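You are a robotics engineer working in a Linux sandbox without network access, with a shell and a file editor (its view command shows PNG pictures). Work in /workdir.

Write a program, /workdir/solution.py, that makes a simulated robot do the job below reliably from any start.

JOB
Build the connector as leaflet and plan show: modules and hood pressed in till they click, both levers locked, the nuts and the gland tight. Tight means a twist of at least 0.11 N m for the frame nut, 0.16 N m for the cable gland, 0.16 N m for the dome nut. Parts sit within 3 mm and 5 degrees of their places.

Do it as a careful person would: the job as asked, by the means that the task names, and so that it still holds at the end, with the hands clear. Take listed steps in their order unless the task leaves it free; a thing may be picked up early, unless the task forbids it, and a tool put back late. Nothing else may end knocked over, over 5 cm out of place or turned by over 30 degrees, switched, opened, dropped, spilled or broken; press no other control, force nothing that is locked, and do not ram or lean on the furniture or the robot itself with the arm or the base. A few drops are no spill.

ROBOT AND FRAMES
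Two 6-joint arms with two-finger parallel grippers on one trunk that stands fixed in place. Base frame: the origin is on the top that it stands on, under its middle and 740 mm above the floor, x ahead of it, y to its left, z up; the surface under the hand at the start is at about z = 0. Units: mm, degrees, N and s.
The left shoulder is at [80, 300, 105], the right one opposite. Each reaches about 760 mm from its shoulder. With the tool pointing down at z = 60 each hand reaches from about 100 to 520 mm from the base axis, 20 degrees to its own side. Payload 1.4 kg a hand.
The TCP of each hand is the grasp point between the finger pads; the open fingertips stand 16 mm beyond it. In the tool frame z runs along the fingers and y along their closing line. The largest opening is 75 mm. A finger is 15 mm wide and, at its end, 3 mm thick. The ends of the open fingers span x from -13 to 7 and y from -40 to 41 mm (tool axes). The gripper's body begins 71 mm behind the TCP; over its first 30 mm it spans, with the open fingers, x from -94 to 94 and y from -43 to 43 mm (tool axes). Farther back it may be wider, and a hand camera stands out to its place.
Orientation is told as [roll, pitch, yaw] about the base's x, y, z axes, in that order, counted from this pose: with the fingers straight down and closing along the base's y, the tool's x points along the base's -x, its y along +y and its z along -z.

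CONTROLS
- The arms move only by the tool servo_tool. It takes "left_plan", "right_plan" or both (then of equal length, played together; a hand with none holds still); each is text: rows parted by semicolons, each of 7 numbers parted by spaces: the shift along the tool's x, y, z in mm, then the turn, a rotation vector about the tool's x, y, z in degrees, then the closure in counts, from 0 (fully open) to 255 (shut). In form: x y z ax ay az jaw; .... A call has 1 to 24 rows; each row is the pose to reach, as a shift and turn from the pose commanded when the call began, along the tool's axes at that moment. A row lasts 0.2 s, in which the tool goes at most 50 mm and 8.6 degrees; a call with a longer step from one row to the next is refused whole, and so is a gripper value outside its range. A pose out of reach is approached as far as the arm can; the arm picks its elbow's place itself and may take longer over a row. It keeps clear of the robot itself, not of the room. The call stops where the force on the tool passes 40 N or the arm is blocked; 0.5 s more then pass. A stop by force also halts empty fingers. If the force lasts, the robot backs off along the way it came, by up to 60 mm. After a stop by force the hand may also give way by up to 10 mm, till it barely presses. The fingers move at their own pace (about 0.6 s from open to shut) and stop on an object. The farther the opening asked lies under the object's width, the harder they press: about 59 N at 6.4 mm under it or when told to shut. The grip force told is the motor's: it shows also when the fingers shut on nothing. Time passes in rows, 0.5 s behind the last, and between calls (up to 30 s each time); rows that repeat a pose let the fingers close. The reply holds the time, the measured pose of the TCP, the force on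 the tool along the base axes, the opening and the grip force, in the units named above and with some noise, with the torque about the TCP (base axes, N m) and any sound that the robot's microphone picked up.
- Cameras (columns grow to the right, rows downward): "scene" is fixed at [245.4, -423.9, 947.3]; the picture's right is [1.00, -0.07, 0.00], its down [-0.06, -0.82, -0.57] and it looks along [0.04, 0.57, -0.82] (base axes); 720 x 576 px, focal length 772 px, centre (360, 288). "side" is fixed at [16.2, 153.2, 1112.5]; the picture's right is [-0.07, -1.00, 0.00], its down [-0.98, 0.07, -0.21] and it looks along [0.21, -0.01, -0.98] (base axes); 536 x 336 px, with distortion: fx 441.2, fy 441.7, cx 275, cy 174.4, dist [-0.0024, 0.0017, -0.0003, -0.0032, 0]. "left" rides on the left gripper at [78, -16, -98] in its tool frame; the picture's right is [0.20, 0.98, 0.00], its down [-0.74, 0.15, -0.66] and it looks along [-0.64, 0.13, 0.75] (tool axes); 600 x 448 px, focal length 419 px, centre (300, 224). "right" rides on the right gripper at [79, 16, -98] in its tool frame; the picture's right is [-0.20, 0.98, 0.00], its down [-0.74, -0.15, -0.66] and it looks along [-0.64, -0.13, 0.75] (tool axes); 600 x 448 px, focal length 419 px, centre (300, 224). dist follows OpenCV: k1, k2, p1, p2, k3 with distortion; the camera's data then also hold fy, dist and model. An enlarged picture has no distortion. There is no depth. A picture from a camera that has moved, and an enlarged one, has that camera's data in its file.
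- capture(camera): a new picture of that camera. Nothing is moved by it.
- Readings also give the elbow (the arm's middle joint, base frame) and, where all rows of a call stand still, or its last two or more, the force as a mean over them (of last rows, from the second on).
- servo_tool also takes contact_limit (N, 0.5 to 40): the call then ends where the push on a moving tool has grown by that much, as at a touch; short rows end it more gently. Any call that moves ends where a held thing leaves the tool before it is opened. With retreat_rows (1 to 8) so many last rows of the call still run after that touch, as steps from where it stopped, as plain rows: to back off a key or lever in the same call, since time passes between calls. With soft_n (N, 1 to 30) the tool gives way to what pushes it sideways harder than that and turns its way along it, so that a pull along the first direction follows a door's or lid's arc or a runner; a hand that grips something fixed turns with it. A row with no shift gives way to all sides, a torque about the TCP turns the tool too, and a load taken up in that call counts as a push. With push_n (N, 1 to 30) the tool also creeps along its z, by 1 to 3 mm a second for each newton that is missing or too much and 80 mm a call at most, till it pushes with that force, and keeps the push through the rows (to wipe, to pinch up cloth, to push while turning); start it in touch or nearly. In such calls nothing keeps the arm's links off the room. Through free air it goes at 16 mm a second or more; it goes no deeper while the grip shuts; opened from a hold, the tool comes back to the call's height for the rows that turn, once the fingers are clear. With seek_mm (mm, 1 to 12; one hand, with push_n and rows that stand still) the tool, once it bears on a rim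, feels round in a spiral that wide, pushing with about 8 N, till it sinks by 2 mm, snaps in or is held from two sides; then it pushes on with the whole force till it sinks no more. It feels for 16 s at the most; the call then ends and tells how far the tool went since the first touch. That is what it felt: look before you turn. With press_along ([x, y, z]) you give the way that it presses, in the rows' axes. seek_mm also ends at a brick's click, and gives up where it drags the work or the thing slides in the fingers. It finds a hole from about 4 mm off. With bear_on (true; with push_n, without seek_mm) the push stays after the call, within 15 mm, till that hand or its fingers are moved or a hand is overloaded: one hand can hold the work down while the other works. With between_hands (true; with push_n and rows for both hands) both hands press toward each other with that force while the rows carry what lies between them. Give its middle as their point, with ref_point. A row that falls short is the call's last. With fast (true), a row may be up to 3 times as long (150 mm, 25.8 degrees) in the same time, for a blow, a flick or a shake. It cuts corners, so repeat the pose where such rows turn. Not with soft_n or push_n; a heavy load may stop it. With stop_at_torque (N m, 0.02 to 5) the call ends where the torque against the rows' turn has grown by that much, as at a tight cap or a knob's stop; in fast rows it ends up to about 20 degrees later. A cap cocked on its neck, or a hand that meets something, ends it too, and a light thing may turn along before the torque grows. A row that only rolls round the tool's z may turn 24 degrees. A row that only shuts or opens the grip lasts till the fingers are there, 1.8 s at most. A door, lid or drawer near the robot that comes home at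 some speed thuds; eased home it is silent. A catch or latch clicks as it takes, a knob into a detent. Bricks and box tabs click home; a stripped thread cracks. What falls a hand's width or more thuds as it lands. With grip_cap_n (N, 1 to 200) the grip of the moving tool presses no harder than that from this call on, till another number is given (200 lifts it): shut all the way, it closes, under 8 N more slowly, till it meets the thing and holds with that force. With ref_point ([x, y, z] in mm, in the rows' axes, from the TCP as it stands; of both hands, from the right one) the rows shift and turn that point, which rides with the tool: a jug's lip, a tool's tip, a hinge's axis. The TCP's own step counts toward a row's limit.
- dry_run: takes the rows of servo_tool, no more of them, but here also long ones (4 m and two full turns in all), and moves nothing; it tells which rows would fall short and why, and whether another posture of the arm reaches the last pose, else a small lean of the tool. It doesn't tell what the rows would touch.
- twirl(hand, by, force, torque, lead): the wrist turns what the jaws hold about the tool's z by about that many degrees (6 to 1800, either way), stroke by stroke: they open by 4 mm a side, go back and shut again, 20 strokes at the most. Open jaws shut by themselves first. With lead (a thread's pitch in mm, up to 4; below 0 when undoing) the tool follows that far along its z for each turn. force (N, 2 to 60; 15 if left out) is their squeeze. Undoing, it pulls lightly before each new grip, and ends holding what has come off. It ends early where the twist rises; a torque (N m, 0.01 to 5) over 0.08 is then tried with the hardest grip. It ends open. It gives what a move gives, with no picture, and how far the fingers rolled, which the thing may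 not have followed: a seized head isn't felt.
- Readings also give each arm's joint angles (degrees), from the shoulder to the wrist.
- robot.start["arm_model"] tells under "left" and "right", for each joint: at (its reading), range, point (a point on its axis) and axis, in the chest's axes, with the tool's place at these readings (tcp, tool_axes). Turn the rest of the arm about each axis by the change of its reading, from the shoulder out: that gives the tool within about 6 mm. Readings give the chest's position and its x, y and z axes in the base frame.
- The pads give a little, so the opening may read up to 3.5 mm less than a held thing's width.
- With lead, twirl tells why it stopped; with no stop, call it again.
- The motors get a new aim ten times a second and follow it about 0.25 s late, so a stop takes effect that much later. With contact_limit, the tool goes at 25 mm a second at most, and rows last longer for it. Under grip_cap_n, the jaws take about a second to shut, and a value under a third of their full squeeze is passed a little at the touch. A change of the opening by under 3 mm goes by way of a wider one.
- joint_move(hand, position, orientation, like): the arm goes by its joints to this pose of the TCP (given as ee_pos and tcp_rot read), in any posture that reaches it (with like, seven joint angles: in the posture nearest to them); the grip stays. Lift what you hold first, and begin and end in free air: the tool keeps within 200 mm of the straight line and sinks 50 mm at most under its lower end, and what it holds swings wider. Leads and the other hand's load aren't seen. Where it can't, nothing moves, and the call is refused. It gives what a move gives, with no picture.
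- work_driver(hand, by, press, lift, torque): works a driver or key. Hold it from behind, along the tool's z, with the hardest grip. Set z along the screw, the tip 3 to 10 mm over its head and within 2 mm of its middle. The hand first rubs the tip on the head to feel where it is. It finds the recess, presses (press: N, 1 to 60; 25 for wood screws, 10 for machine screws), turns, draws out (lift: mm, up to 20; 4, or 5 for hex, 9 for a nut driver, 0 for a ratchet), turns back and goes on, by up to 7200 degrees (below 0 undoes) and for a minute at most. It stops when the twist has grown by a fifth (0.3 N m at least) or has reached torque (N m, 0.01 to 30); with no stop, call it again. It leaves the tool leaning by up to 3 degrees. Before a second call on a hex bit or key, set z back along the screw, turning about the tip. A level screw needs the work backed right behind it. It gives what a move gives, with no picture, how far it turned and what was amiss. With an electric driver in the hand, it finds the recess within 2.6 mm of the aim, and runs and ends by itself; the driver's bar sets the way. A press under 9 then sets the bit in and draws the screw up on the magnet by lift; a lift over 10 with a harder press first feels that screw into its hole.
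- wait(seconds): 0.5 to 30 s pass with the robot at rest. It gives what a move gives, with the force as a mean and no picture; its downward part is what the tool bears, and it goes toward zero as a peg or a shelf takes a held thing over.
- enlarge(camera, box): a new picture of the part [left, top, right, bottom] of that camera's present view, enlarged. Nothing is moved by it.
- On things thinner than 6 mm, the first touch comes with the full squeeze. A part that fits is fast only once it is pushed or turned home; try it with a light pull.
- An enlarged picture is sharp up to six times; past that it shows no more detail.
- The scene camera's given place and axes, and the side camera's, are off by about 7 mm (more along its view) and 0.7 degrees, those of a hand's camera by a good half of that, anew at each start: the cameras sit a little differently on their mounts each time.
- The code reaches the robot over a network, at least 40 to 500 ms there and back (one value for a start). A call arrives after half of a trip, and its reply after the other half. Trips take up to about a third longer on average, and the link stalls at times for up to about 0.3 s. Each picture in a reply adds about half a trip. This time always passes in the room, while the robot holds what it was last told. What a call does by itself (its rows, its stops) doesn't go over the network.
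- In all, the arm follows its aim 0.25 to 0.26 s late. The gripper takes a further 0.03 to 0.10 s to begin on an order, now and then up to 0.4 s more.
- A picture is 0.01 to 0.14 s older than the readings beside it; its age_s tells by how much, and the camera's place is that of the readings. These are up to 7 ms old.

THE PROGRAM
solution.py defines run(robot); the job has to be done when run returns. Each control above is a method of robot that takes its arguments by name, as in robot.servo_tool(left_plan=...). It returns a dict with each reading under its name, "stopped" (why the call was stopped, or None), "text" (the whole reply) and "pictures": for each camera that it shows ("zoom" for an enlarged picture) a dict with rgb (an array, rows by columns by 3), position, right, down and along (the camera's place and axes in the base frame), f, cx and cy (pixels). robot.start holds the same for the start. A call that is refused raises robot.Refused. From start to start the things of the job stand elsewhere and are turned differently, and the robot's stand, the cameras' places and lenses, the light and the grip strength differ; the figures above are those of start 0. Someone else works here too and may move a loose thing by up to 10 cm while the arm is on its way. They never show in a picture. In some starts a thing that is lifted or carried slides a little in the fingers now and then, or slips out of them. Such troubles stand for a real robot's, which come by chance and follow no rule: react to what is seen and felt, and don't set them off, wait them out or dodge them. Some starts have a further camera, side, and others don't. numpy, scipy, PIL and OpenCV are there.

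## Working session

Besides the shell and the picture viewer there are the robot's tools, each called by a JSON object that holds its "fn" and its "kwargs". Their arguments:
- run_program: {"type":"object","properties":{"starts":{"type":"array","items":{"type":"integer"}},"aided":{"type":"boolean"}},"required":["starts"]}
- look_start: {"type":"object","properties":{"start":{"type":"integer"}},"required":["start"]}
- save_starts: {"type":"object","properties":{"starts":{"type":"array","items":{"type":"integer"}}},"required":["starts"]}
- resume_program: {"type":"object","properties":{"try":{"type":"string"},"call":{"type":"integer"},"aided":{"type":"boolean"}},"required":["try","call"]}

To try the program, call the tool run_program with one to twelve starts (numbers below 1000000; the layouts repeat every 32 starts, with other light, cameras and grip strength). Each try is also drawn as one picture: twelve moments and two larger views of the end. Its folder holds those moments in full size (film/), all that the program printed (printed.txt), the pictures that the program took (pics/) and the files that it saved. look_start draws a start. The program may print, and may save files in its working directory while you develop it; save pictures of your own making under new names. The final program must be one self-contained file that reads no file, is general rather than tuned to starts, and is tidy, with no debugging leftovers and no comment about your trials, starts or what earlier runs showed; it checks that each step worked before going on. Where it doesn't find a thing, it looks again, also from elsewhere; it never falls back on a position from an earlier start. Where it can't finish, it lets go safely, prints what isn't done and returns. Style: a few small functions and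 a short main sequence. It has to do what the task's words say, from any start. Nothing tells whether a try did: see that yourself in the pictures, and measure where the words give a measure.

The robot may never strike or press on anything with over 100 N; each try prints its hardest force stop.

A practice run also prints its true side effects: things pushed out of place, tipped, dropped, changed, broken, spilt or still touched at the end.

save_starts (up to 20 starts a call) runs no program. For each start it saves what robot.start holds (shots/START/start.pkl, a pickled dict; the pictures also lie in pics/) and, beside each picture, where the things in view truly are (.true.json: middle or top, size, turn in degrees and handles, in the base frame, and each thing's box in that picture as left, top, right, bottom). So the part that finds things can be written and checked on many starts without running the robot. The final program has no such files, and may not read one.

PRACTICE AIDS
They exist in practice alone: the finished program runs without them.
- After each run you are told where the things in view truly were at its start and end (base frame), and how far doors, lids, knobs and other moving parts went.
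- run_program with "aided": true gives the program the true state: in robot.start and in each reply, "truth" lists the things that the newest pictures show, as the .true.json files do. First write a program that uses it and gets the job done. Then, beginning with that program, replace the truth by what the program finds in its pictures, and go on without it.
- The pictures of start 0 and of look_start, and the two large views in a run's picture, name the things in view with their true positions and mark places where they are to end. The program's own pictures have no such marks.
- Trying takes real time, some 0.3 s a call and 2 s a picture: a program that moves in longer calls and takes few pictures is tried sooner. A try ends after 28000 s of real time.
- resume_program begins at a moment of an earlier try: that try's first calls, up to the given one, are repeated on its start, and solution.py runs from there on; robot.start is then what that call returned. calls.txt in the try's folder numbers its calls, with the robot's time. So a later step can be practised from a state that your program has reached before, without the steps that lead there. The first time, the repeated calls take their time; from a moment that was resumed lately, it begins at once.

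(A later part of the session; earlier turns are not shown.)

```bash
cd /workdir && cat src/h_build.py
```

```text
# ---------------------------------------------------------------- building in

def assembly(bench, but=None):
    """The base with the parts that are built in, in the base's frame."""
    shape = bench.base.shape
    for part in bench.parts:
        if part.seat is not None and part is not but:
            shape = shape.plus(part.shape, part.seat)
    return shape


def look_at_work(bench, view, but=None, least=0.25):
    """The base's pose as this view shows it, which makes up for what is left of the arm's errors."""
    work, home, small = assembly(bench, but), bench.base.pose, view.shrunk(2)
    slid = ranked(small.slide(work, pose(z=z) @ home, 10) for z in (0, -3, 3, -6, 6))
    T, share, _ = max((view.fit(work, T, leeway((3, 3, 2, 0.12, 0.12, 0.3)), (8, 6, 4, 3, 2, 2), home)
                       for T in [home] + [T for _, T in slid[:3]]), key=lambda fit: fit[1])
    note('work', share, gap(bench.base.pose, T))
    show('work', view, (work, T))
    if share < least:
        raise Trouble('the work cannot be made out')
    return T


def line_up(bench, arm, seat):
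    """Look at the held part and at the work; give the part's pose at its seat."""
    part = arm.load
    view = arm.look(apply(bench.base.pose @ seat, part.kind.middle + (0, 0, 10)), max(75, part.kind.radius + 25))
    check_load(bench, view, pose(z=part.kind.release) @ bench.base.pose @ seat)
    return look_at_work(bench, view) @ seat


def shows_work(bench, arm, T):
    """Whether the tool can go to T, and its camera see enough of the work past the held part from there."""
    q, work = arm.joints(T), bench.base.pose
    if spare(q) < 1 or bench.clearance(arm, q, bench.obstacles()) < 8:
        return False
    view = View(arm.lens, arm.tool(q) @ arm.mount)
    view.hiders = Shape().plus(arm.load.shape, arm.tool(q) @ arm.load.in_hand)
    note('shows', len(view.samples(view.edges(assembly(bench), work), work)[0]))
    return len(view.samples(view.edges(assembly(bench), work), work)[0]) > 500


def line_up_hood(bench, arm, seat):
    """The hood hides the work, so it is held to either side while looking."""
    home, shifts = bench.base.pose @ seat, []
    above = pose(z=arm.load.kind.clear + 20) @ home @ inv(arm.load.in_hand)
    arm.settle(above, 3, 2)
    for side in SIDES:
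        asides = (pose(*by * side * home[:3, 0]) @ above for by in (70, 85, 100, 115, 55))
        aside = next((T for T in asides if shows_work(bench, arm, T)), None)
        if aside is not None:
            arm.line(aside)
            shifts.append(gap(home, line_up(bench, arm, seat)))
    return home @ pose(*np.mean(shifts, 0)) if shifts else line_up(bench, arm, seat)


def height_over(arm, home):
    """How far the held part is above its pose at the seat; infinite where it is beside that."""
    x, y, z = (inv(home) @ arm.tool() @ arm.load.in_hand)[:3, 3]
    return z if np.hypot(x, y) < 3 + arm.load.kind.radius / 6 else np.inf


def lower(arm, home, start):
    """Lower the held part from start to its release height, feeling for the way in; tell whether it got there."""
    kind, T = arm.load.kind, home @ inv(arm.load.in_hand)
    for z in np.linspace(start, kind.release - 2, int((start - kind.release) / 7) + 2)[1:]:
        if height_over(arm, home) > z:
            arm.line(pose(z=z) @ T, 40)
        note('lower', z, height_over(arm, home), gap(home, arm.tool() @ arm.load.in_hand), arm.force)
        if z + 4 < height_over(arm, home) < np.inf:
            arm.anchor()
            arm.drive([arm.aim] * 3, push_n=6, seek_mm=4, press_along=(-arm.tool()[2, :3]).round(3).tolist())
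            note('seek', height_over(arm, home), gap(home, arm.tool() @ arm.load.in_hand), arm.force)
            T = pose(z=-min(height_over(arm, home), z + 5)) @ arm.tool()
        if height_over(arm, home) > z + 5:
            return False
    return True


def dip_hood(arm, home, aside):
    """The hood has little play between the levers' hooks, so one edge dips in first and bears on them to guide the other."""
    def tool(side, x, z, roll=9):
        return home @ pose(side * x, 0, z, ry=side * roll) @ inv(arm.load.in_hand)

    side = max(SIDES, key=lambda side: spare(arm.joints(tool(side, 0, 20), 0)))
    arm.settle(tool(side, aside, 31), 1, 3)
    for z in (25, 17):
        arm.line(tool(side, aside, z), 40)
        note('dip', side, aside, z, gap(home, arm.tool() @ arm.load.in_hand), arm.force)
    if height_over(arm, home) < 20.5:
        arm.trace([tool(side, 3.5, 17), tool(side, 3.5, 11, 4), tool(side, 2, 11, 0)], 15)
        note('dipped', gap(home, arm.tool() @ arm.load.in_hand), arm.force)
    return height_over(arm, home) < 14


def try_hood(bench, arm, seat):
    home, hood = line_up_hood(bench, arm, seat), arm.load
    for above in (12, 0):
        arm.settle(pose(z=hood.kind.clear + above) @ home @ inv(hood.in_hand), 2)
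    return any(dip_hood(arm, home, aside) for aside in (-1.5, -3.5, 0.5)) and lower(arm, home, 11)


def try_part(bench, arm, seat):
    part = arm.load
    for above, within, tries in ((2, 1, 3), (0, 0.5, 5)):
        home = line_up(bench, arm, seat)
        arm.settle(pose(z=part.kind.clear + above) @ home @ inv(part.in_hand), within, tries)
    return lower(arm, home, part.kind.clear)


def insert(bench, move):
    """Bring the held part to its seat and let it go there."""
    arm, part = move.arm, move.part
    seat = inv(bench.base.pose) @ pose(z=-part.kind.release) @ move.goal
    above = pose(z=part.kind.clear + 20) @ bench.base.pose @ seat
    bench.go(arm, arm.joints(above @ inv(part.in_hand)))
    bench.listen()
    for _ in range(3):
        if (try_hood if part.name == 'hood' else try_part)(bench, arm, seat):
            release(arm)
            part.seat, part.pose = seat, bench.base.pose @ seat
            return
        arm.line(above @ inv(part.in_hand))
    raise Trouble(f'the {part.name} does not go in')


def look_at_seated(bench, arm, part):
    """Measure a part that is built in; give the pose of its seat and how far above that it stands."""
    kind = part.kind
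    view = arm.look(apply(part.pose, kind.middle), max(75, kind.radius + 25))
    view.hiders = Shape().plus(part.shape, part.pose)
    base = look_at_work(bench, view, part)
    view.hiders, home = Shape().plus(assembly(bench, part), base), base @ part.seat
    guesses = [home @ pose(z=z, rz=yaw) for z in range(0, int(kind.release) + 6, 2)
               for yaw in (range(0, 60, 10) if kind.period == 60 else (0,))]
    score, T = best_match(view, kind, guesses, (1.2, 1.2, 3, 1.2, 1.2, 5), twins=False, doubt=0)
    tilted = [T @ pose(z=z) @ about(kind.middle, pose(rz=way)[:3, 0] * tilt)
              for tilt, way, z in product((12, 24), range(0, 360, 45), (1, 6))]
    rival, askew = locate(view, kind, tilted[0], tilted, 8, (4, 4, 4, 5, 5, 5), doubt=0)
    note('seated', part.name, score, gap(home, T), rival, gap(home, askew))
    show('seated', view, (part.shape, T))
    if norm(apply(inv(home) @ askew, 2 * kind.middle)[:2]) < 2.5 and askew[2, 2] > 0.97:
        score = max(score, rival)
    if score < max(0.28, rival / 1.5) or gap(home, T)[2] > kind.release + (0 if part.name in ('frame', 'bung') else 5):
        part.pose = askew if rival > score else T
        lose(part, 'is not in its place')
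    if kind.period == 60:
        part.seat = part.seat @ pose(rz=gap(home, T)[5])
    return home, gap(home, T)[2]


def next_move(bench, part, seat, patient):
    """The next move that brings a part toward its seat, and whether it is the last one."""
    kind = part.kind
    move = last = plan_move(bench, part, [pose(z=kind.release) @ bench.base.pose @ seat], kind.clear + 20 - kind.release)
    if last is None or patient and slant(last.goal @ last.grasp) > 30:
        move = plan_hop(bench, part) or last or plan_room(bench, part)
    if move is None:
        bench.barred = []
        lose(part, 'cannot be got at')
    return move, move is last


def place(bench, name, seat):
    """Build a part of this name in, by way of the table where it cannot be done at once."""
    def merit(part):
        """A part that lies on the work comes first, then one that stands upright."""
        return 3 * (part.pose[2, 3] > 50) + part.pose[2, 2] - norm(part.pose[:3, 3] - bench.base.pose[:3, 3]) / 999

    for hops in range(10):
        search(bench)
        part = max((part for part in bench.parts if part.name == name and part.seat is None), key=merit)
        off = gap(bench.base.pose @ seat, part.pose)
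        if norm(off[:2]) < 4.5 and off[2] < part.kind.release + 3 and part.pose[2, 2] > 0.985:
            part.seat, part.pose = seat, bench.base.pose @ seat
            return part
        move, last = next_move(bench, part, seat, hops < 3)
        note('move', name, last, move.part.name, move.arm.name, move.jaws, slant(move.part.pose @ move.reach), move.arm.guard(move.arm.joints(move.part.pose @ move.reach), move.jaws[1]), slant(move.goal @ move.grasp), move.goal[:3, 3])
        if not take(bench, move):
            continue
        if last:
            insert(bench, move)
            look_at_seated(bench, move.arm, part)
            return part
        set_down(bench, move)
    raise Trouble(f'the {name} could not be brought within reach')


def hover(bench, arm, T, width):
    """Go to a place behind the tool pose T, leaning where the arm cannot get straight above it."""
    obstacles = bench.obstacles()
    poses = [T @ about((0, 0, 8), pose(rz=way)[:3, 0] * lean) @ pose(z=-HOVER)
             for lean, way in product((0, 8, 16, 24, 32), range(0, 360, 45))]
    _, back = best_of((strain(arm, back), back) for back in poses if strain(arm, back) < np.inf
                      and bench.clearance(arm, arm.joints(back), obstacles, width, PARKED) > 6)
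    if back is None:
        raise Trouble(f'the {arm.name} arm cannot get above the work')
    bench.call_up(arm)
    if norm(gap(arm.tool(), back)[:3]) > 60 or np.abs(arm.joints(back) - arm.q).max() > 45:
        arm.set_jaws(width)
        bench.go(arm, arm.joints(back))
    else:
        arm.line(back)
        arm.set_jaws(width)
    return back


def press_home(bench, part):
    """Press on a part's top with both fingertips till it clicks; leaning fingers do so with their lower corners."""
    (width, step), obstacles = (29, 90) if part.name == 'hood' else (14, 180), bench.obstacles(part)
    tops = [part.pose @ pose(z=2 * part.kind.middle[2] + 2, rz=yaw) @ leaning(lean, 0) @ pose(5 * np.sign(lean))
            for yaw, lean in product(range(0, 360, step), (0, 9, -9, 18, -18, 27, -27, 36, -36))]
    cost, arm, top = best_of((effort(bench, arm, T, (width, width), 15, obstacles) + slant(T) / 10
                              + (arm is not bench.busy), arm, T) for arm, T in product(bench.able(), tops))
    if cost == np.inf:
        raise Trouble(f'the fingers cannot get on the {part.name}')
    for force in (18, 23, 28):
        if not bench.heard('snap'):
            back = hover(bench, arm, pose(z=10) @ top, width + 36)
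            T = look_at_seated(bench, arm, part)[0] @ inv(part.pose) @ top
            arm.set_jaws(width)
            arm.settle(pose(z=part.kind.release + 4) @ T, 0.8, 3)
            arm.press(pose(z=-2) @ T, force)
            arm.line(back)
    if not bench.heard('snap'):
        lose(part, 'does not click in')


# ---------------------------------------------------------------- screwing and locking

THREADS = {'frame nut': (0.8, 16, 22), 'gland': (1.5, 31.5, 19), 'dome nut': (1.5, 36, 14)}  # pitch, grip's width and height


def widest_arc(bench, part, width, height):
    """The arm that can make the longest clockwise stroke on a part, and the tool's poses in the part's frame."""
    obstacles, best = bench.obstacles(part), (-5, None, None)
    for lean, arm in product((0, 8, -8, 16, -16), bench.able()):
        arc, cost = [], abs(lean) / 2 + 3 * (arm is not bench.busy)
        for turn in range(0, -600, -8) if cost - 26 < best[0] else ():
            G = pose(z=height, rz=turn) @ leaning(lean)
            low, high = (arm.joints(pose(z=z) @ part.pose @ G, 0) for z in (0, part.kind.release))
            free = min(spare(low), spare(high)) > 2 and bench.clearance(arm, low, obstacles, width + 16, PARKED) > 1.5
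            arc = arc[-25:] + [(G, low[5])] if free else []
            if arc:
                best = best_of([best, (cost - len(arc) + abs(arc[0][1] + low[5]) / 200, arm, [G for G, _ in arc])])
    if best[1] is None:
        raise Trouble(f'there is no room to turn the {part.name}')
    return best[1:]


def nearest(arm, poses):
    return int(np.argmin([norm(gap(arm.tool(), T)[3:]) for T in poses]))


def stroke(arm, poses, width):
    """Take a new grip and turn along the poses; give how far it turned, and whether the twist stopped it for good."""
    arm.trace(poses[nearest(arm, poses)::-1])
    arm.settle(poses[0], 1, 2)
    arm.set_jaws(0)
    note('grip', arm.opening, gap(arm.tool(), poses[0]))
    at = short = 0
    while at < len(poses) - 3 and short < 2:
        before = arm.tool()
        free = arm.trace([pose(z=-1.5) @ T for T in poses[at + 1:]], stop_at_torque=0.28)
        note('stroke', norm(gap(before, arm.tool())[3:]), free)
        short = short + 1 if not free and norm(gap(before, arm.tool())[3:]) < 15 else 0
        at = len(poses) - 1 if free else nearest(arm, poses)
    arm.set_jaws(width + 16)
    return 8 * at, short == 2


def screw(bench, part):
    """Turn a part down its thread till the twist stops it at its seat."""
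    pitch, width, height = THREADS[part.name]
    arm, arc = widest_arc(bench, part, width, height)
    note('arc', arm.name, len(arc))
    tight = False
    for rounds in range(5):
        back = hover(bench, arm, part.pose @ arc[len(arc) // 2], width + 30)
        home, above = look_at_seated(bench, arm, part)
        if above < 1.8 and (tight or rounds > 1):  # pads that slip twist it harder than the stop does
            return
        home, turned = pose(*home[:3, 3] - part.pose[:3, 3]) @ part.pose, 0
        arm.set_jaws(width + 16)
        arm.line(home @ pose(z=max(above, 0)) @ arc[len(arc) // 2])
        while True:
            poses = [home @ pose(z=max(0, above - pitch * turned / 360)) @ G for G in arc]
            by, tight = stroke(arm, poses, width)
            turned += by + 1
            if tight or turned > 360 * (above / pitch + 1.5):
                break
        note('screwed', turned / 360, tight)
        arm.trace([poses[k] for k in np.linspace(nearest(arm, poses), len(arc) // 2, 14).round().astype(int)])
        arm.line(back)
    raise Trouble(f'the {part.name} does not screw down')


def look_at_lever(bench, side):
    """Measure, from beside it, how far the lever on that side is raised."""
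    for way in (-1, 1, -0.5):
        view = view_of(bench, apply(bench.base.pose, (0, 85 * side, 55)), (230, 290),
                       bench.base.pose[:3, :3] @ unit(np.array([way, 0.5 * side, 0.9])))
        if view is not None:
            base = look_at_work(bench, view, least=0)
            view.hiders = Shape().plus(BASE, base).plus(HOOD, base @ pose(z=58.5))
            fits = [(view.fit(LEVER, base @ lever_pose(side, raised), leeway([0.3] * 6), (3, 2, 2))[1], raised)
                    for raised in np.arange(0, 36, 2.5)]
            note('lever', side, np.array(fits)[:, 0])
            show('lever', view, (LEVER, base @ lever_pose(side, max(fits)[1])))
            if max(fits)[0] > max(0.25, 1.25 * np.median(fits, 0)[0]):
                return max(fits)[1]
    raise Trouble('a lever cannot be made out')


def lift(bench, side):
    """Take a lever by its cheeks and lift it till it clicks."""
    def grip(raised):
        return pose(*apply(lever_pose(side, raised), (0, 99, 37)), rz=90 - 90 * side)

    obstacles, first = bench.obstacles(), bench.raised[side]
    low, high = (bench.base.pose @ grip(raised) for raised in (first, 38))
    holds = [pose(rz=90 * way) @ leaning(lean * way) for lean, way in product(range(-6, 40, 3), SIDES)]
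    cost, arm, G = best_of((effort(bench, arm, low @ G, (66, 73), 5, obstacles) + strain(arm, high @ G)
                            + (arm is not bench.busy), arm, G) for arm, G in product(bench.able(), holds))
    if cost == np.inf:
        raise Trouble('the fingers cannot get at a lever')
    bench.call_up(arm)
    arm.set_jaws(75)
    bench.go(arm, arm.joints(low @ G @ pose(z=-HOVER)))
    T = look_at_work(bench, arm.look()) @ grip(first) @ G
    arm.settle(T @ pose(z=-30), 1.5, 3)
    arm.settle(T, 1, 3)
    arm.set_jaws(0)
    arm.anchor()
    base = arm.tool() @ inv(grip(first) @ G)
    for raised in np.arange(first + 8, 85, 6):
        free = arm.follow([arm.joints(base @ grip(raised) @ G)], 40)
        if not free or bench.heard('click') or norm(arm.force) > 30 or arm.opening < 50:
            break
    note('lifted', raised, arm.force, arm.sounds)
    arm.anchor()
    arm.set_jaws(75)
    arm.back_off()


def lock(bench, side):
    """Lift a lever till it is heard and seen to be locked; once it has clicked, it is only looked at."""
    for attempt in range(3):
        if not bench.heard('click'):
            lift(bench, side)
        if bench.heard('click'):
            bench.set_lever(side, 35)
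        bench.set_lever(side, look_at_lever(bench, side))
        if bench.raised[side] > (29 if attempt or bench.heard('click') else 34):
            return
        bench.listen()
    raise Trouble('a lever does not lock')


# ---------------------------------------------------------------- the job

MODULES = ('power', 'air', 'signal', 'signal', 'air', 'power')  # in the plan's order
PARTS = ('frame', 'frame nut', 'frame nut', *(f'{sort} module' for sort in MODULES), 'hood', 'gland', 'bung', 'dome nut')


def fit_in(bench, name, seat):
    """Build a part in and make it fast, going on from where an earlier attempt stopped."""
    there = [part for part in bench.parts if part.seat is not None and norm(part.seat[:3, 3] - seat[:3, 3]) < 1]
    part = there[0] if there else place(bench, name, seat)
    if name in THREADS:
        screw(bench, part)
    elif name == 'hood' or 'module' in name:
        press_home(bench, part)


def steps(bench):
    """The leaflet's steps. The modules go in from the end at which the fingers' wide side passes no neighbour."""
    slots = list(zip('FEDCBA', MODULES, SLOTS))[::-bench.nearest().side]
    nuts = [(f'frame nut {k}', fit_in, 'frame nut', pose(0, side * STUD, 70)) for k, side in enumerate(SIDES, 1)]
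    return [('frame', fit_in, 'frame', pose(z=56)), *nuts, *nuts,
            *[(f'module {letter}', fit_in, f'{sort} module', pose(0, y, 60, rz=90)) for letter, sort, y in slots],
            ('hood', fit_in, 'hood', pose(z=58.5)), ('left lever', lock, 1), ('right lever', lock, -1),
            ('gland', fit_in, 'gland', pose(z=115.7)), ('bung', fit_in, 'bung', pose(z=125.7)),
            ('dome nut', fit_in, 'dome nut', pose(z=135.7))]


def persist(bench, action, *arguments):
    """Do a step, and after any trouble recover and try it again."""
    bench.shunned = []
    bench.listen()
    for left in reversed(range(7)):
        try:
            recover(bench)
            return action(bench, *arguments)
        except (Trouble, bench.robot.Refused) as trouble:
            print(f'Trouble: {trouble}')
            note('TROUBLE', trouble)
            bench.shunned.append((bench.busy, bench.busy.q))
            if not left or isinstance(trouble, Missing):
                raise


def withdraw(bench):
    """Let go of what is held and park both arms."""
    for action in (recover, *[lambda bench, arm=arm: bench.go(arm, PARKED) for arm in bench.arms]):
        try:
            action(bench)
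        except (Trouble, bench.robot.Refused) as trouble:
            print(f'Trouble: {trouble}')


def run(robot):
    bench = Bench(robot)
    bench.parts = [Part(KINDS[name]) for name in PARTS]
    todo = [('the whole job',)]
    try:
        survey(bench, calibrate(bench))
        todo = steps(bench)
        while todo:
            checkpoint('%02d' % (17 - len(todo)), bench)
            persist(bench, *todo[0][1:])
            todo.pop(0)
        print('The connector is built.')
    except (Trouble, robot.Refused) as trouble:
        print(f'Not done, as {trouble}: {", ".join(step[0] for step in todo)}.')
    finally:
        withdraw(bench)
```

```bash
cd /workdir && cat src/g_handle.py
```

```text
# ---------------------------------------------------------------- planning moves

NO_WAY = (np.inf, None)
# A move: the tool's pose in the part's frame before the jaws shut and after, their width on the part and
# around it, and the part's new pose.
Move = namedtuple('Move', 'arm part reach grasp jaws goal')


def best_of(entries):
    """The entry whose first item, its cost, is least."""
    return min(entries, key=lambda entry: entry[0], default=NO_WAY)


def leaning(lean, depth=8):
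    """The tool at a grip, leaning about the line along which the fingers close, with their tips so far past it."""
    return pose(ry=lean) @ DOWN @ pose(z=depth - 16)


def slant(T):
    """How far the tool at T is from pointing down."""
    return math.degrees(math.acos(max(-1, min(1, -T[2, 2]))))


def strain(arm, T, give=0):
    """A cost for holding the tool at T; infinite where it cannot be done."""
    q = arm.joints(T, give) if slant(T) < 57 else [np.nan]
    return 6 / spare(q) + (abs(q[5]) + abs(q[4] - 90)) / 300 + slant(T) / 40 if spare(q) > 2 else np.inf


def effort(bench, arm, T, jaws, rise, obstacles):
    """A cost for being at T with the fingers around something, and for getting there from behind and from above."""
    poses, free = (T, T @ pose(z=-HOVER), pose(z=rise) @ T), np.inf
    cost = max(strain(arm, stop, give) for stop, give in zip(poses, (0, 8, 8)))
    if cost < np.inf:
        low, back, high = map(arm.joints, poses)
        if any(barred is arm and np.abs(q - low).max() < 12 for barred, q in bench.barred):
            return np.inf
        for q, opening in ((low, jaws[1]), (low, jaws[0]), ((2 * low + back) / 3, jaws[1]),
                           (back, min(75, jaws[0] + 36)), (high, jaws[0])):
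            free = min(free, bench.clearance(arm, q, obstacles, opening, PARKED))
            if free < 0.8:
                return np.inf
        cost += max(0, 12 - arm.guard(low, jaws[1])) / 2
        cost += 3 * sum(failed is arm and np.abs(q - back).max() < 20 for failed, q in bench.shunned)
    return cost + 5 / free


def easiest(bench, arm, poses, fees, jaws, rise, obstacles):
    """The least sum of effort and fee among the most promising tool poses, and which of them it is for."""
    strains, best = np.array([strain(arm, T) for T in poses]) + fees, NO_WAY
    for rank, k in enumerate(np.argsort(strains)):
        if strains[k] + 0.3 < best[0] and rank < (12 if best[0] < np.inf else 60):
            best = best_of([best, (effort(bench, arm, poses[k], jaws, rise, obstacles) + fees[k], k)])
    return best


def detour(bench, part, points):
    """A cost for setting a part down at each point: for the way there and on to the base, and for a long reach."""
    marks = part.pose, bench.base.pose, bench.nearest().frames(PARKED)[0]
    there, onward, reach = cdist([T[:2, 3] for T in marks], points[:, :2])
    return (there + onward) / 300 + np.abs(reach - 330).clip(60) / 75


def grasps(kind, aslant):
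    """All ways to hold a part of this kind with enough of it between the pads, as cost, reach, grasp and jaws.

    Fingers that come aslant need less room on one side, and tip the part as they shut.
    """
    manners = [(8, 10, 0), (4, 10, 0), (1, 10, 0), (4, 5, 0), (1, 5, 0)] + [(4, 17, 15), (4, 17, -15)] * aslant
    for (k, (width, grip)), lean, (depth, slack, tip) in product(enumerate(kind.grips), range(-180, 180, 9), manners):
        if 2 * kind.middle[2] - grip[2, 3] + depth > 6:
            cost, grasp = (8 - depth) / 3 + abs(10 - slack) / 2 + 2 * min(k, 2), grip @ leaning(lean, depth)
            yield cost, grasp @ about((0, 0, 16 - depth), (tip, 0, 0)), grasp, (width, width + slack)


def plan_move(bench, part, goals, rise, *ignored, aslant=False):
    """The best move that takes a part to one of the goals, or None."""
    obstacles, spins, options, best = bench.obstacles(part, *ignored), part.kind.spins, [], NO_WAY
    goals = np.array([goal @ spin for goal, spin in product(goals, spins)]).reshape(-1, 4, 4)
    fees = detour(bench, part, goals[:, :3, 3])
    for arm, (cost, reach, grasp, jaws) in product(bench.able(), grasps(part.kind, aslant)):
        if (goals[:, 2] @ grasp[:, 2] < -0.55).any():
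            least = cost + min(strain(arm, T) for T in part.pose @ spins @ reach)
            options.append((least, cost, arm, reach, grasp, jaws))
    for least, cost, arm, reach, grasp, jaws in sorted(options, key=lambda option: option[0]):
        if least + 1.3 < best[0]:
            take, i = easiest(bench, arm, part.pose @ spins @ reach, np.zeros(len(spins)), jaws, HOVER, obstacles)
            if cost + take + 0.7 < best[0]:
                put, k = easiest(bench, arm, goals @ grasp, fees - fees.min(), jaws, rise, obstacles)
                if cost + take + put < best[0]:
                    move = Move(arm, part, spins[i] @ reach, spins[i] @ grasp, jaws, goals[k] @ inv(spins[i]))
                    best = cost + take + put, move
    return best[1]


def roomy_places(bench, part):
    """Other free places on the table for a part, not far out of its way and away from the arms' feet."""
    cells = apply(bench.base.pose, CELLS)
    room = bench.obstacles(bench.table, part).distance(cells) - part.kind.radius
    merit = bench.random.normal(np.minimum(room, 70), 2) - 25 * detour(bench, part, cells)
    merit[norm(cells - part.pose[:3, 3], axis=1) < 60 * (part.pose[2, 2] > 0.9)] = -np.inf
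    merit[(np.abs(CELLS[:, :2]) > (200, 420)).any(1) | (cells[:, 0] < 110) | (room < 20)] = -np.inf
    merit[np.hypot(cells[:, 0] - 60, np.abs(cells[:, 1]) - 300) < 180] = -np.inf
    for _ in range(12):
        if merit.max() > -np.inf:
            yield cells[merit.argmax(), :2]
            merit[norm(cells - cells[merit.argmax()], axis=1) < 70] = -np.inf


def plan_hop(bench, part, *ignored):
    """A move that stands a part on a roomy place, or else lays it there so that it can be stood up; or None."""
    def stands(places):
        return [pose(*at, rz=yaw) for at, yaw in product(places, range(0, kind.period, 45))]

    def lays(places):
        return [pose(*at, rz=yaw) @ rest for at, yaw, rest in product(places, range(0, 360, 45), kind.rests[1::2])]

    def lay_to_raise(at):
        good = [lay for lay in lays([at]) if plan_move(bench, Part(kind, lay), stands([at]), HOVER, part)]
        return plan_move(bench, part, good, HOVER)

    kind, places = part.kind, list(roomy_places(bench, part))
    move = plan_move(bench, part, stands(places), HOVER, *ignored, aslant=True)
    if move or part.pose[2, 2] > 0.7:
        return move
    move = plan_move(bench, part, lays(places), HOVER, *ignored)
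    return next(filter(None, map(lay_to_raise, places[:6])), move) if move and not ignored else move


def plan_room(bench, part):
    """A move that takes away a neighbour that keeps the fingers from a part, or None."""
    near = sorted((other for other in bench.parts if other is not part and other.seat is None),
                  key=lambda other: norm(other.pose[:3, 3] - part.pose[:3, 3]) - other.kind.radius)[:3]
    for others in ([near[:1], near[1:2], near[2:], near] if near else ()):
        if plan_hop(bench, part, *others):
            return next(filter(None, (plan_hop(bench, other) for other in others)), None)


# ---------------------------------------------------------------- taking and carrying

def lose(part, why):
    part.last, part.pose, part.seat = part.pose, None, None
    raise Trouble(f'the {part.name} {why}')


def look_at_part(bench, arm, part):
    """Measure a part on the table anew; tell whether it lies as was thought."""
    view = arm.look(apply(part.pose, part.kind.middle), part.kind.radius + 25)
    view.hiders = bench.obstacles(part)
    others = [pose(z=z) @ about(apply(part.pose, part.kind.middle), (0, 0, yaw)) @ part.pose
              for z, yaw in product((0, -4, 4, -8, 8), (0, -5, 5))]
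    score, T = locate(view, part.kind, part.pose, others, 16, (5, 5, 3, 1.5, 1.5, 6))
    note('part', part.name, score, gap(part.pose, T))
    show('part', view, (part.shape, T))
    change = max(norm(gap(part.pose, T).reshape(2, 3), axis=1))
    if score < (0.2 if change < 5 else 0.35):  # glare can take a part's colour away
        lose(part, 'is not where it was')
    part.pose = T
    return change < 8


def take(bench, move):
    """Pick a part up; tell whether that was done, or whether the move has to be planned anew."""
    arm, part, (width, opened) = move.arm, move.part, move.jaws
    bench.call_up(arm)
    arm.set_jaws(width + 36)
    bench.go(arm, arm.joints(part.pose @ move.reach @ pose(z=-HOVER)))
    if not look_at_part(bench, arm, part):
        return False
    arm.set_jaws(opened)
    T = part.pose @ move.reach
    if not arm.permits(T @ pose(z=2)):
        note('not permitted', arm.guard(arm.joints(T)))
        bench.barred.append((arm, arm.joints(T)))
        return False
    arm.settle(T @ pose(z=5 - HOVER), 2)
    arm.settle(T @ pose(z=-20), 1, 2)
    arm.settle(T, 0.7, 4)
    arm.settle(T, 2.2, 3)
    x, _, z, _, tilt, _ = miss = gap(T, arm.tool())
    note('grasp miss', miss, arm.force)
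    if norm(miss[:3]) < 3.5:
        arm.set_jaws(0)
    else:
        bench.barred.append((arm, arm.joints(T)))
    note('gripped', arm.opening, width, gap(T, arm.tool()), arm.force)
    if abs(arm.opening - width + 1) > 3.8:
        arm.set_jaws(opened)
        arm.back_off()
        lose(part, 'was missed')
    part.in_hand, part.taken, arm.load = inv(move.grasp @ pose(x, 0, z, ry=tilt)), T, part
    arm.line(pose(z=HOVER) @ T)
    if arm.opening > 5 and arm.tool()[2, 3] < T[2, 3] + HOVER / 3:
        release(arm)
        lose(part, 'does not come up')
    return True


def view_of_load(arm):
    return arm.look(apply(arm.tool() @ arm.load.in_hand, arm.load.kind.middle), arm.load.kind.radius + 25)


def look_at_load(view):
    """Measure how the part sits in the fingers, where it may have slid or swung."""
    arm, part = view.arm, view.arm.load
    view.hiders = Shape().plus(finger_shape(round(arm.opening + 1)), view.tool)
    swung = [view.tool @ pose(z=3) @ about((0, 0, 3), (0, tilt, 0)) @ part.in_hand for tilt in range(-36, 37, 6)]
    score, T = locate(view, part.kind, view.tool @ part.in_hand, swung, 12, (2, 2, 0.6, 1, 1, 3),
                      view.tool @ pose(rx=90), doubt=0.24)
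    note('load', part.name, score, gap(view.tool @ part.in_hand, T), arm.opening)
    show('load', view, (part.shape, T))
    if score < 0.22 or arm.opening < 5:
        raise Trouble(f'the {part.name} has slipped')
    view.hiders, part.in_hand = Shape().plus(part.shape, T), inv(view.tool) @ T


def can_bring(bench, arm, goal):
    """Whether the hand can bring the part to the goal as it is held now."""
    T = goal @ inv(arm.load.in_hand)
    return strain(arm, T) < np.inf and bench.clearance(arm, arm.joints(T), bench.obstacles()) > -1


def check_load(bench, view, goal):
    look_at_load(view)
    if not can_bring(bench, view.arm, goal):
        raise Trouble(f'the {view.arm.load.name} has shifted in the fingers')


def release(arm):
    """Open the fingers where they are and draw them back."""
    part, arm.load = arm.load, None
    part.pose = arm.tool() @ part.in_hand
    arm.set_jaws(arm.opening + 11)
    arm.back_off()


def set_down(bench, move):
    arm, part = move.arm, move.part
    bench.go(arm, arm.joints(pose(z=HOVER) @ move.goal @ inv(part.in_hand)))
    check_load(bench, view_of_load(arm), move.goal)
    T = move.goal @ inv(part.in_hand)
    arm.settle(pose(z=8) @ T, 1.5, 3)
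    arm.line(pose(z=-2) @ T, 40)
    if arm.tool()[2, 3] > T[2, 3] + 7:
        raise Trouble(f'the {part.name} does not come down')
    release(arm)
    part.pose = move.goal


def recover(bench):
    """After some trouble: put a held part back where it was taken, or count it lost."""
    arm = bench.busy
    part = arm and arm.load
    if part and arm.opening > 5:
        with suppress(Trouble):
            look_at_load(view_of_load(arm))
        T = part.pose @ inv(part.in_hand) if can_bring(bench, arm, part.pose) else part.taken
        bench.go(arm, arm.joints(pose(z=HOVER) @ T))
        arm.settle(pose(z=15) @ T, 1.5, 2)
        arm.line(T, 40)
        release(arm)
    elif part:
        arm.load, part.last, part.pose = None, arm.tool(), None
```

```bash
cd /workdir && cat src/f_survey.py
```

```text
# ---------------------------------------------------------------- finding the loose things

CELLS = np.stack(np.meshgrid(np.arange(-285, 260, 15), np.arange(-540, 541, 15), 10), -1).reshape(-1, 3)


def mask_arms(bench, view):
    """Take the pixels that the arms cover out of the view."""
    mask = np.zeros(view.free.shape, np.uint8)
    for arm in bench.arms:
        hand, links = arm.balls(arm.q)
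        balls = links if arm is view.arm else np.vstack([hand + (0, 0, 0, 8), links])
        depths = apply(inv(view.camera), balls[:, :3])[:, 2]
        for at, radius, depth in zip(view.pixels(balls[:, :3]), balls[:, 3], depths):
            if depth > 110:
                cv2.circle(mask, at.round().astype(int).tolist(), int(1.15 * radius * view.f / depth), 1, -1)
    view.free &= mask == 0


def in_sight(view, points, obstacles):
    at = view.pixels(points).round().astype(int)
    ok = (at > 30).all(1) & (at < view.size - 30).all(1) & (norm(points - view.camera[:3, 3], axis=1) < 520)
    ok[ok] = cv2.erode(view.free.astype(np.uint8), np.ones((31, 31)))[at[ok, 1], at[ok, 0]]
    ok[ok] = ~obstacles.hides(view.camera[:3, 3], points[ok])
    return ok


def view_of(bench, target, distances, along=(0, 0, 1)):
    """A picture of the target, as nearly along a direction as can be; None if neither camera gets to see it."""
    obstacles = bench.obstacles(bench.unsurveyed)
    for arm in sorted(bench.able(), key=lambda arm: -arm.side * target[1] - 60 * (arm is bench.busy)):
        stands = []
        for q in bench.viewpoints(arm, target, distances):
            eye = (arm.tool(q) @ arm.mount)[:3, 3]
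            if not obstacles.hides(eye, target[None])[0]:
                merit = 300 * abs(unit(eye - target) @ along) - np.abs(q - arm.q).max() / 3
                stands.append((merit + bench.random.normal(0, 12), q))
        for _, q in ranked(stands)[:3]:
            bench.call_up(arm)
            corners = bench.way(arm, q)
            if corners and arm.follow(corners):
                view = arm.look()
                mask_arms(bench, view)
                return view


def sweep(bench, hope, along):
    """Pictures of the table, the most hopeful cells that have not been seen first."""
    cells, obstacles = apply(bench.base.pose, CELLS), bench.obstacles(bench.unsurveyed)
    reach = np.min([norm(cells[:, :2] - (60, 300 * side), axis=1) for side in SIDES], 0)
    hope = hope * (obstacles.distance(cells + (0, 0, 3)) > 0) * (reach < 680) * (reach > 70) * (cells[:, 0] > -20)
    while hope.any():
        live = np.flatnonzero(hope)
        near = cdist(cells[live], cells[live]) < 150
        best = (near @ hope[live]).argmax()
        view = view_of(bench, cells[live[best]], (340, 420), along)
        note('sweep', CELLS[live[best]], len(live), view is not None and view.q)
        hope[norm(cells - cells[live[best]], axis=1) < 40] = 0
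        if view is not None:
            hope[in_sight(view, cells, obstacles)] = 0
            yield view


def shades(view):
    """Each pixel's redness, blueness and brightness, as logarithms."""
    r, g, b = cv2.split(np.log(cv2.GaussianBlur(view.rgb, (0, 0), 0.8) + np.float32(6)))
    return r - g, b - g, g


def table_shade(views):
    """The table's redness and blueness in these pictures of one camera."""
    found = np.hstack([np.array(shades(view))[:2, ::8, ::8][:, view.free[::8, ::8]] for view in views])
    return np.median(found[:, found[0] - found[1] > 0.1], axis=1)


def colours(view):
    """Masks of the parts' colours, told from the table's."""
    u, v, light = shades(view)
    u, v = u - view.arm.table[0], v - view.arm.table[1]
    table = np.hypot(u, v) < 0.05
    light = light - np.median(light[table] if table.any() else light)
    red, blue = u > 0.3, v > 0.33
    brass, grey = (v < -0.19) & ~red, (v - u > 0.15) & ~blue
    return {'red': red, 'blue': blue, 'brass': brass, 'grey': grey, 'table': table,
            'beige': (u + v < -0.055) & (v < 0.05) & (v > -0.3),
            'black': (grey & (light < 0.1)) | ((light < -0.8) & (np.hypot(u, v) < 0.2)),
            'silver': (v - u > 0.08) & ~blue & (light > -0.45)}


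def find_board(bench, name, shape, near, views):
    """Find a board near a place, as a white face with table before and beside it; also tell whether that is sure."""
    face = shape.solids[0][:4]
    rim = np.vstack([np.linspace(a, b, 12) for a, b in zip(face, np.roll(face, -1, 0))])
    outward = 10 * unit(rim - face.mean(0))
    points = np.vstack([rim - outward, (rim + outward).clip((-999, -999, 0), 999)])
    places = [near @ pose(x, y, rz=yaw)
              for x, y, yaw in product(range(-80, 81, 10), range(-130, 131, 13), range(-28, 29, 4))]
    spots, scores = np.array([apply(T, points) for T in places]), 0
    for view in views:
        masks = colours(view)
        sign = np.pad((masks['silver'] * 1.0 - 2 * masks['table']) * view.free, 1)
        u, v = np.moveaxis(np.int32(view.pixels(spots) + 1.5).clip(0, view.size + 1), 2, 0)
        scores += sign[v, u][:, :len(rim)].sum(1) - sign[v, u][:, len(rim):].clip(-1, 0.3).sum(1)
    T, best = places[np.argmax(scores)], 0
    prior = leeway((8, 8, 2, 0.5, 0.5, 2))
    for view in views:
        fitted, share, info = view.fit(shape, T, prior, (12, 8, 6, 4, 3, 2))
        if share > 0.4:
            T, prior, best = fitted, prior + 0.02 * info, max(best, share)
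    spread = np.sqrt(np.diag(inv(prior)))[:2]
    note('board', name, max(scores), best, spread, gap(bench.base.pose, T))
    return Thing(name, shape, upright(T) @ pose(-4)), spread.max() < 4


def floors(bench, view, pixel, kind):
    """The heights of the level surfaces on which a part that is seen at the pixel may rest."""
    heights, tops = [0], [apply(part.pose, 2 * part.kind.middle)[2] for part in bench.parts if part.seat is not None]
    levels = [(bench.base, (50, 154, z)) for z in sorted({65.5, *np.round(tops)})[-2:]]
    for thing, (x, y, z) in ((bench.base, PLATE), (bench.holder, HOLDER_SIZE), *levels):
        at = apply(inv(thing.pose), view.ground(pixel, z + kind.middle[2]))
        if abs(at[0]) < x / 2 + 4 and abs(at[1]) < y / 2 + 4:
            heights.append(z)
    return heights


def likeness(view, masks, kind, T, share):
    """How well a part at T explains the picture's edges and colours; near 1 for the true one."""
    shown = view.cover(kind.shape, T, 1) & view.free
    outline = kind.shape.outline(apply(inv(T), view.eye))
    seen = len(view.samples(view.edges(kind.shape, T), T)[0]) / (len(outline) + 1)
    if seen < 0.2 or not shown.any():
        return 0
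    near = np.zeros(shown.shape, np.uint8)
    for at in view.samples(outline, T)[1].round().astype(int).tolist():
        cv2.circle(near, at, round(1 + 0.8 * view.f / norm(T[:3, 3] - view.eye)), 1, -1)
    energy = (view.slopes[0][shown] + view.slopes[2][shown]).clip(10, 200) - 9.9
    explained, coloured = energy @ near[shown] / energy.sum(), masks[kind.colour][shown].mean()
    return 1.4 * share * explained ** 0.5 * min(1, 0.2 + coloured / 0.6) * min(1, 0.3 + seen)


def right_way_up(view, kind, T):
    """A module's pose or its reverse, by whether the end in view has contacts; T itself if no end shows well."""
    facing = unit(view.eye - apply(T, kind.middle)) @ T[:3, 2]
    ends = [T, T @ kind.twins[0]][::1 if facing > 0 else -1]
    points = apply(ends[0], MODULE_TOP)
    at = np.float32(view.pixels(points))
    shown = cv2.remap(np.uint8(view.free), at, None, cv2.INTER_NEAREST).mean()
    shown -= view.hiders.hides(view.eye, points[::6, ::7].reshape(-1, 3)).mean()
    match = max(np.abs(cv2.matchTemplate(tone, pattern, cv2.TM_CCOEFF_NORMED)).max() for pattern in kind.patterns
                for tone in cv2.split(detail(cv2.remap(view.tone, at, None, cv2.INTER_LINEAR))))
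    note('end', kind.name, facing, shown, match)
    if match > 0.48 and abs(facing) > 0.25:
        return ends[0]
    return ends[1] if match < 0.36 and shown > 0.7 and abs(facing) > 0.42 else T


def best_match(view, kind, guesses, sigmas, axes=np.eye(4), twins=True, doubt=0.05):
    """Fit each guess, with these spreads along the axes, and give the likeness and the pose of the best.

    With doubt, a fit counts for less if it ends far from the first guess or shows fewer edges.
    """
    def match(T):
        T, share, _ = view.fit(kind.shape, T, leeway(sigmas, inv(axes) @ T), (10, 7, 5, 3, 2, 2))
        return likeness(view, masks, kind, T, share), T

    def trust(T):
        change = gap(guesses[0] @ pose(*kind.middle), T @ pose(*kind.middle))
        far, tilted = (1 - np.exp(-part @ part / 36) for part in (change[:3], change[3:5]))
        return (1 - doubt * far / 2) * (1 - doubt * tilted) * len(view.edges(kind.shape, T)) ** (1.3 * doubt)

    masks = colours(view)
    best = max(map(match, guesses), key=lambda fit: fit[0] * trust(fit[1]))
    if twins and kind.patterns:
        T = right_way_up(view, kind, best[1])
        return best if T is best[1] else match(T)
    return ranked([best, *((0.93 * score, T) for score, T in map(match, best[1] @ kind.twins))])[0] if twins else best


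def locate(view, kind, expected, others, reach, sigmas, axes=np.eye(4), doubt=0.1):
    """Fit a part where it is expected, and within reach of the other poses along the axes' x and y."""
    small = view.shrunk(2)
    slid = ranked(small.slide(kind.shape, T, reach, axes) for T in others)
    _, T = best_match(view, kind, [expected] + [T for _, T in slid[:13]], sigmas, axes, False, doubt)
    return best_match(view, kind, [T], sigmas, axes)


def guesses_near(bench, view, kind, point, rests):
    """The most likely poses of a part that is seen near a point and rests in one of these ways."""
    pixel, reach, slid = view.pixels(point), max(11, kind.radius - 10), []
    small = view.shrunk(max(1, round(view.f / norm(point - view.eye) / max(0.8, min(1.6, 24 / reach)))))
    for rest, floor in product(rests, floors(bench, view, pixel, kind)):
        at = view.ground(pixel, floor + apply(rest, kind.middle)[2])
        yaws = np.arange(0, kind.period if abs(rest[2, 2]) > 0.99 else 360, min(12, 400 / kind.radius))
        slid += ranked(small.slide(kind.shape, pose(*at[:2], floor, rz=yaw) @ rest, reach) for yaw in yaws)[:3]
    return [T for _, T in ranked(slid)[:6]]


def recognise(bench, view, kinds, point, earlier):
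    """The kind and pose that explain best what is seen near a point: (likeness, kind, pose)."""
    found = []
    for kind in kinds:
        guesses = earlier + guesses_near(bench, view, kind, point, kind.rests[:1 if kind.radius > 50 else 4])
        score, T = best_match(view, kind, guesses, (6, 6, 2.5, 1.5, 1.5, 8))
        found.append((score * (0.98 + 0.02 * T[2, 2] - 0.15 * (T[2, 2] < -0.85)), kind, T))
    best = score, kind, T = ranked(found)[0]
    if 0.2 < score < 0.8:
        guesses = [T] + guesses_near(bench, view, kind, point, kind.slants + kind.rests[1:])
        score, T = best_match(view, kind, guesses, (6, 6, 6, 12, 12, 12))
        best = ranked([best, (score * (0.86 + 0.02 * T[2, 2] - 0.15 * (T[2, 2] < -0.85)), kind, T)])[0]
    return best


def spots(bench, view, masks, kind, on_base):
    """The places where the picture shows a patch of this kind's colour and size that no known thing explains."""
    mask = masks[kind.colour] & view.free
    if kind.colour in ('grey', 'silver', 'black'):
        mask &= ~view.cover(MAST, grow=7) & ~view.cover(FEET, grow=7)
    for thing in bench.fixtures + bench.parts:
        below = thing is bench.base or thing in bench.parts and thing.seat is not None and thing.kind.colour != kind.colour
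        if thing.pose is not None and thing.shape not in (TABLE, WALLS, UNSURVEYED) and not (on_base and below):
            shape = HOUSING if thing is bench.base and kind.colour not in ('grey', 'silver') else thing.shape
            if thing is not bench.holder or kind.colour in ('beige', 'brass', 'silver', 'grey'):
                mask &= ~view.cover(shape, thing.pose, 5)
    _, labels, stats, middles = cv2.connectedComponentsWithStats(np.uint8(mask))
    for k in 1 + np.flatnonzero(stats[1:, 4] > 25):
        size = kind.radius * view.f / norm(view.ground(middles[k]) - view.eye)
        if 0.25 < stats[k, 4] / size ** 2 < 9:
            density = cv2.GaussianBlur(np.float32(labels == k)[::3, ::3], (0, 0), size / 6)
            while density.max() > 0.2:
                peak, at = cv2.minMaxLoc(density)[1::2]
                cv2.circle(density, at, int(size / 2) + 1, 0, -1)
                point = view.ground(3 * np.array(at), 1.2 * kind.middle[2])
                if point[0] > -10 and (np.abs(apply(inv(bench.base.pose), point))[:2] < (350, 620)).all():
                    yield peak, point


def on_plate(bench, view, kind):
    """The best match for a part that stands on the base's plate, against which grey and black do not show."""
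    places = [bench.base.pose @ pose(42 * side, y, 8) for side, y in product(SIDES, range(-90, 91, 30))]
    shown = in_sight(view, np.array([apply(T, 2 * kind.middle) for T in places]), view.hiders)
    slid = ranked(view.slide(kind.shape, places[k] @ pose(rz=yaw), 16)
                  for k, yaw in product(np.flatnonzero(shown), range(0, kind.period, 15)))
    return best_match(view, kind, [T for _, T in slid[:3]], (6, 6, 2.5, 1.5, 1.5, 8)) if slid else (0, None)


def identify(bench, arm, kinds, point, *earlier):
    """Take a close picture of a point and recognise the part there; give (likeness, kind, pose)."""
    radius = max(kind.radius for kind in kinds)
    view = arm.look(point, radius + 25)
    mask_arms(bench, view)
    view.hiders = bench.obstacles(bench.unsurveyed)
    score, kind, T = recognise(bench, view, kinds, point, list(earlier))
    note('identify', [k.name for k in kinds], point, '->', score, kind.name, T[2, 2], T[:3, 3])
    show('identify', view, (kind.shape, T))
    return score, kind, T


def lost(bench, kind=None):
    return [part for part in bench.parts if part.pose is None and kind in (None, part.kind)]


def record(bench, kind, T):
    """Take a find for the part that is known to be about there, or else for a lost one."""
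    known = [part for part in bench.parts if part.kind is kind and part.pose is not None
             and norm(apply(part.pose, kind.middle) - apply(T, kind.middle)) < (22 if part.seat is None else 10)]
    for part in (known + lost(bench, kind))[:1]:
        if part.seat is None:
            part.pose = T


def examine(bench, view, failed, on_base):
    """Recognise the lost parts that the view shows; give the finds that are not sure."""
    masks, unsure, view.hiders = colours(view), [], Shape().plus(bench.base.shape, bench.base.pose)
    for kind in KINDS.values():
        tried = []
        while lost(bench, kind) and len(tried) < 4:
            places = [point for _, point in ranked(spots(bench, view, masks, kind, on_base))
                      if all(norm(point - old) > kind.radius for old in tried)
                      and sum(colour == kind.colour and norm(point - old) < kind.radius for colour, old in failed) < 3]
            if not places:
                break
            tried.append(places[0])
            score, seen, T = identify(bench, view.arm, [k for k in KINDS.values() if k.colour == kind.colour], places[0])
            if score > 0.65 and T[2, 2] > 0.98:
                record(bench, seen, T)
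            else:
                failed.append((kind.colour, places[0]))
                unsure.append((score, seen, T))
        if lost(bench, kind) and kind.colour in ('black', 'silver'):
            score, T = on_plate(bench, view, kind)
            unsure.append((score - 0.2, kind, T))
    known = bench.obstacles(bench.unsurveyed, bench.table)
    return ranked(find for find in unsure if find[0] > 0.3 and known.distance(apply(find[2], [find[1].middle])) > 0)


def inspect(bench, kind, T, least):
    """Take a second look at a find, from near by and along its axis, where its ends can be told apart."""
    middle, axis = apply(T, kind.middle), unit(T[:3, 2] + bench.random.normal(0, 0.25, 3))
    view = view_of(bench, middle + (0, 0, kind.radius + 3), (230, 300), axis) if lost(bench, kind) else None
    if view is not None:
        score, _, T = identify(bench, view.arm, [kind], middle, T)
        if score > least:
            record(bench, kind, T)


def search(bench):
    """Find all lost parts, beginning where they were last seen; look again from elsewhere where that fails."""
    cells = apply(bench.base.pose, CELLS)
    for turn, along in enumerate(chain([(0, 0, 1)], bench.further_looks)):
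        hope, failed = np.exp(-(CELLS[:, 0] / 250) ** 2 - (CELLS[:, 1] / 500) ** 2), []
        least = max(0.43, 0.55 - 0.04 * turn)
        for part in lost(bench) * 2:
            if part.last is not None:
                hope += 50 * np.exp(-(norm(cells[:, :2] - part.last[:2, 3], axis=1) / 80) ** 2)
                inspect(bench, part.kind, part.last, least)
        for view in sweep(bench, hope, along) if lost(bench) else ():
            show('sweep', view)
            for _, kind, T in examine(bench, view, failed, turn > 0):
                inspect(bench, kind, T, least)
            if not lost(bench):
                break
        if not lost(bench):
            return
    raise Missing(f'the {lost(bench)[0].name} was not found')


def survey(bench, views):
    """Find the two boards and all the parts; a board whose ends do not show is given room on both sides."""
    for name, shape, x, y, end in (('leaflet', LEAFLET, 200, 175, 210), ('plan', PLAN, 210, -250, -135)):
        near = bench.base.pose @ pose(x, y)
        for along in (1, -1, 0.6, 1.3, -0.5):  # the outer end first
            view = view_of(bench, apply(near, (0, along * end, 30)), (400, 460), near[:3, :3] @ (-0.6, 0, 0.8))
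            views = views + [view] * bool(view)
            board, sure = find_board(bench, name, shape, near, views)
            if sure:
                bench.fixtures.append(board)
                break
        else:
            bench.fixtures += [Thing(name, shape, board.pose @ pose(-10, aside)) for aside in (-90, 90)]
    search(bench)
    bench.fixtures.remove(bench.unsurveyed)
```

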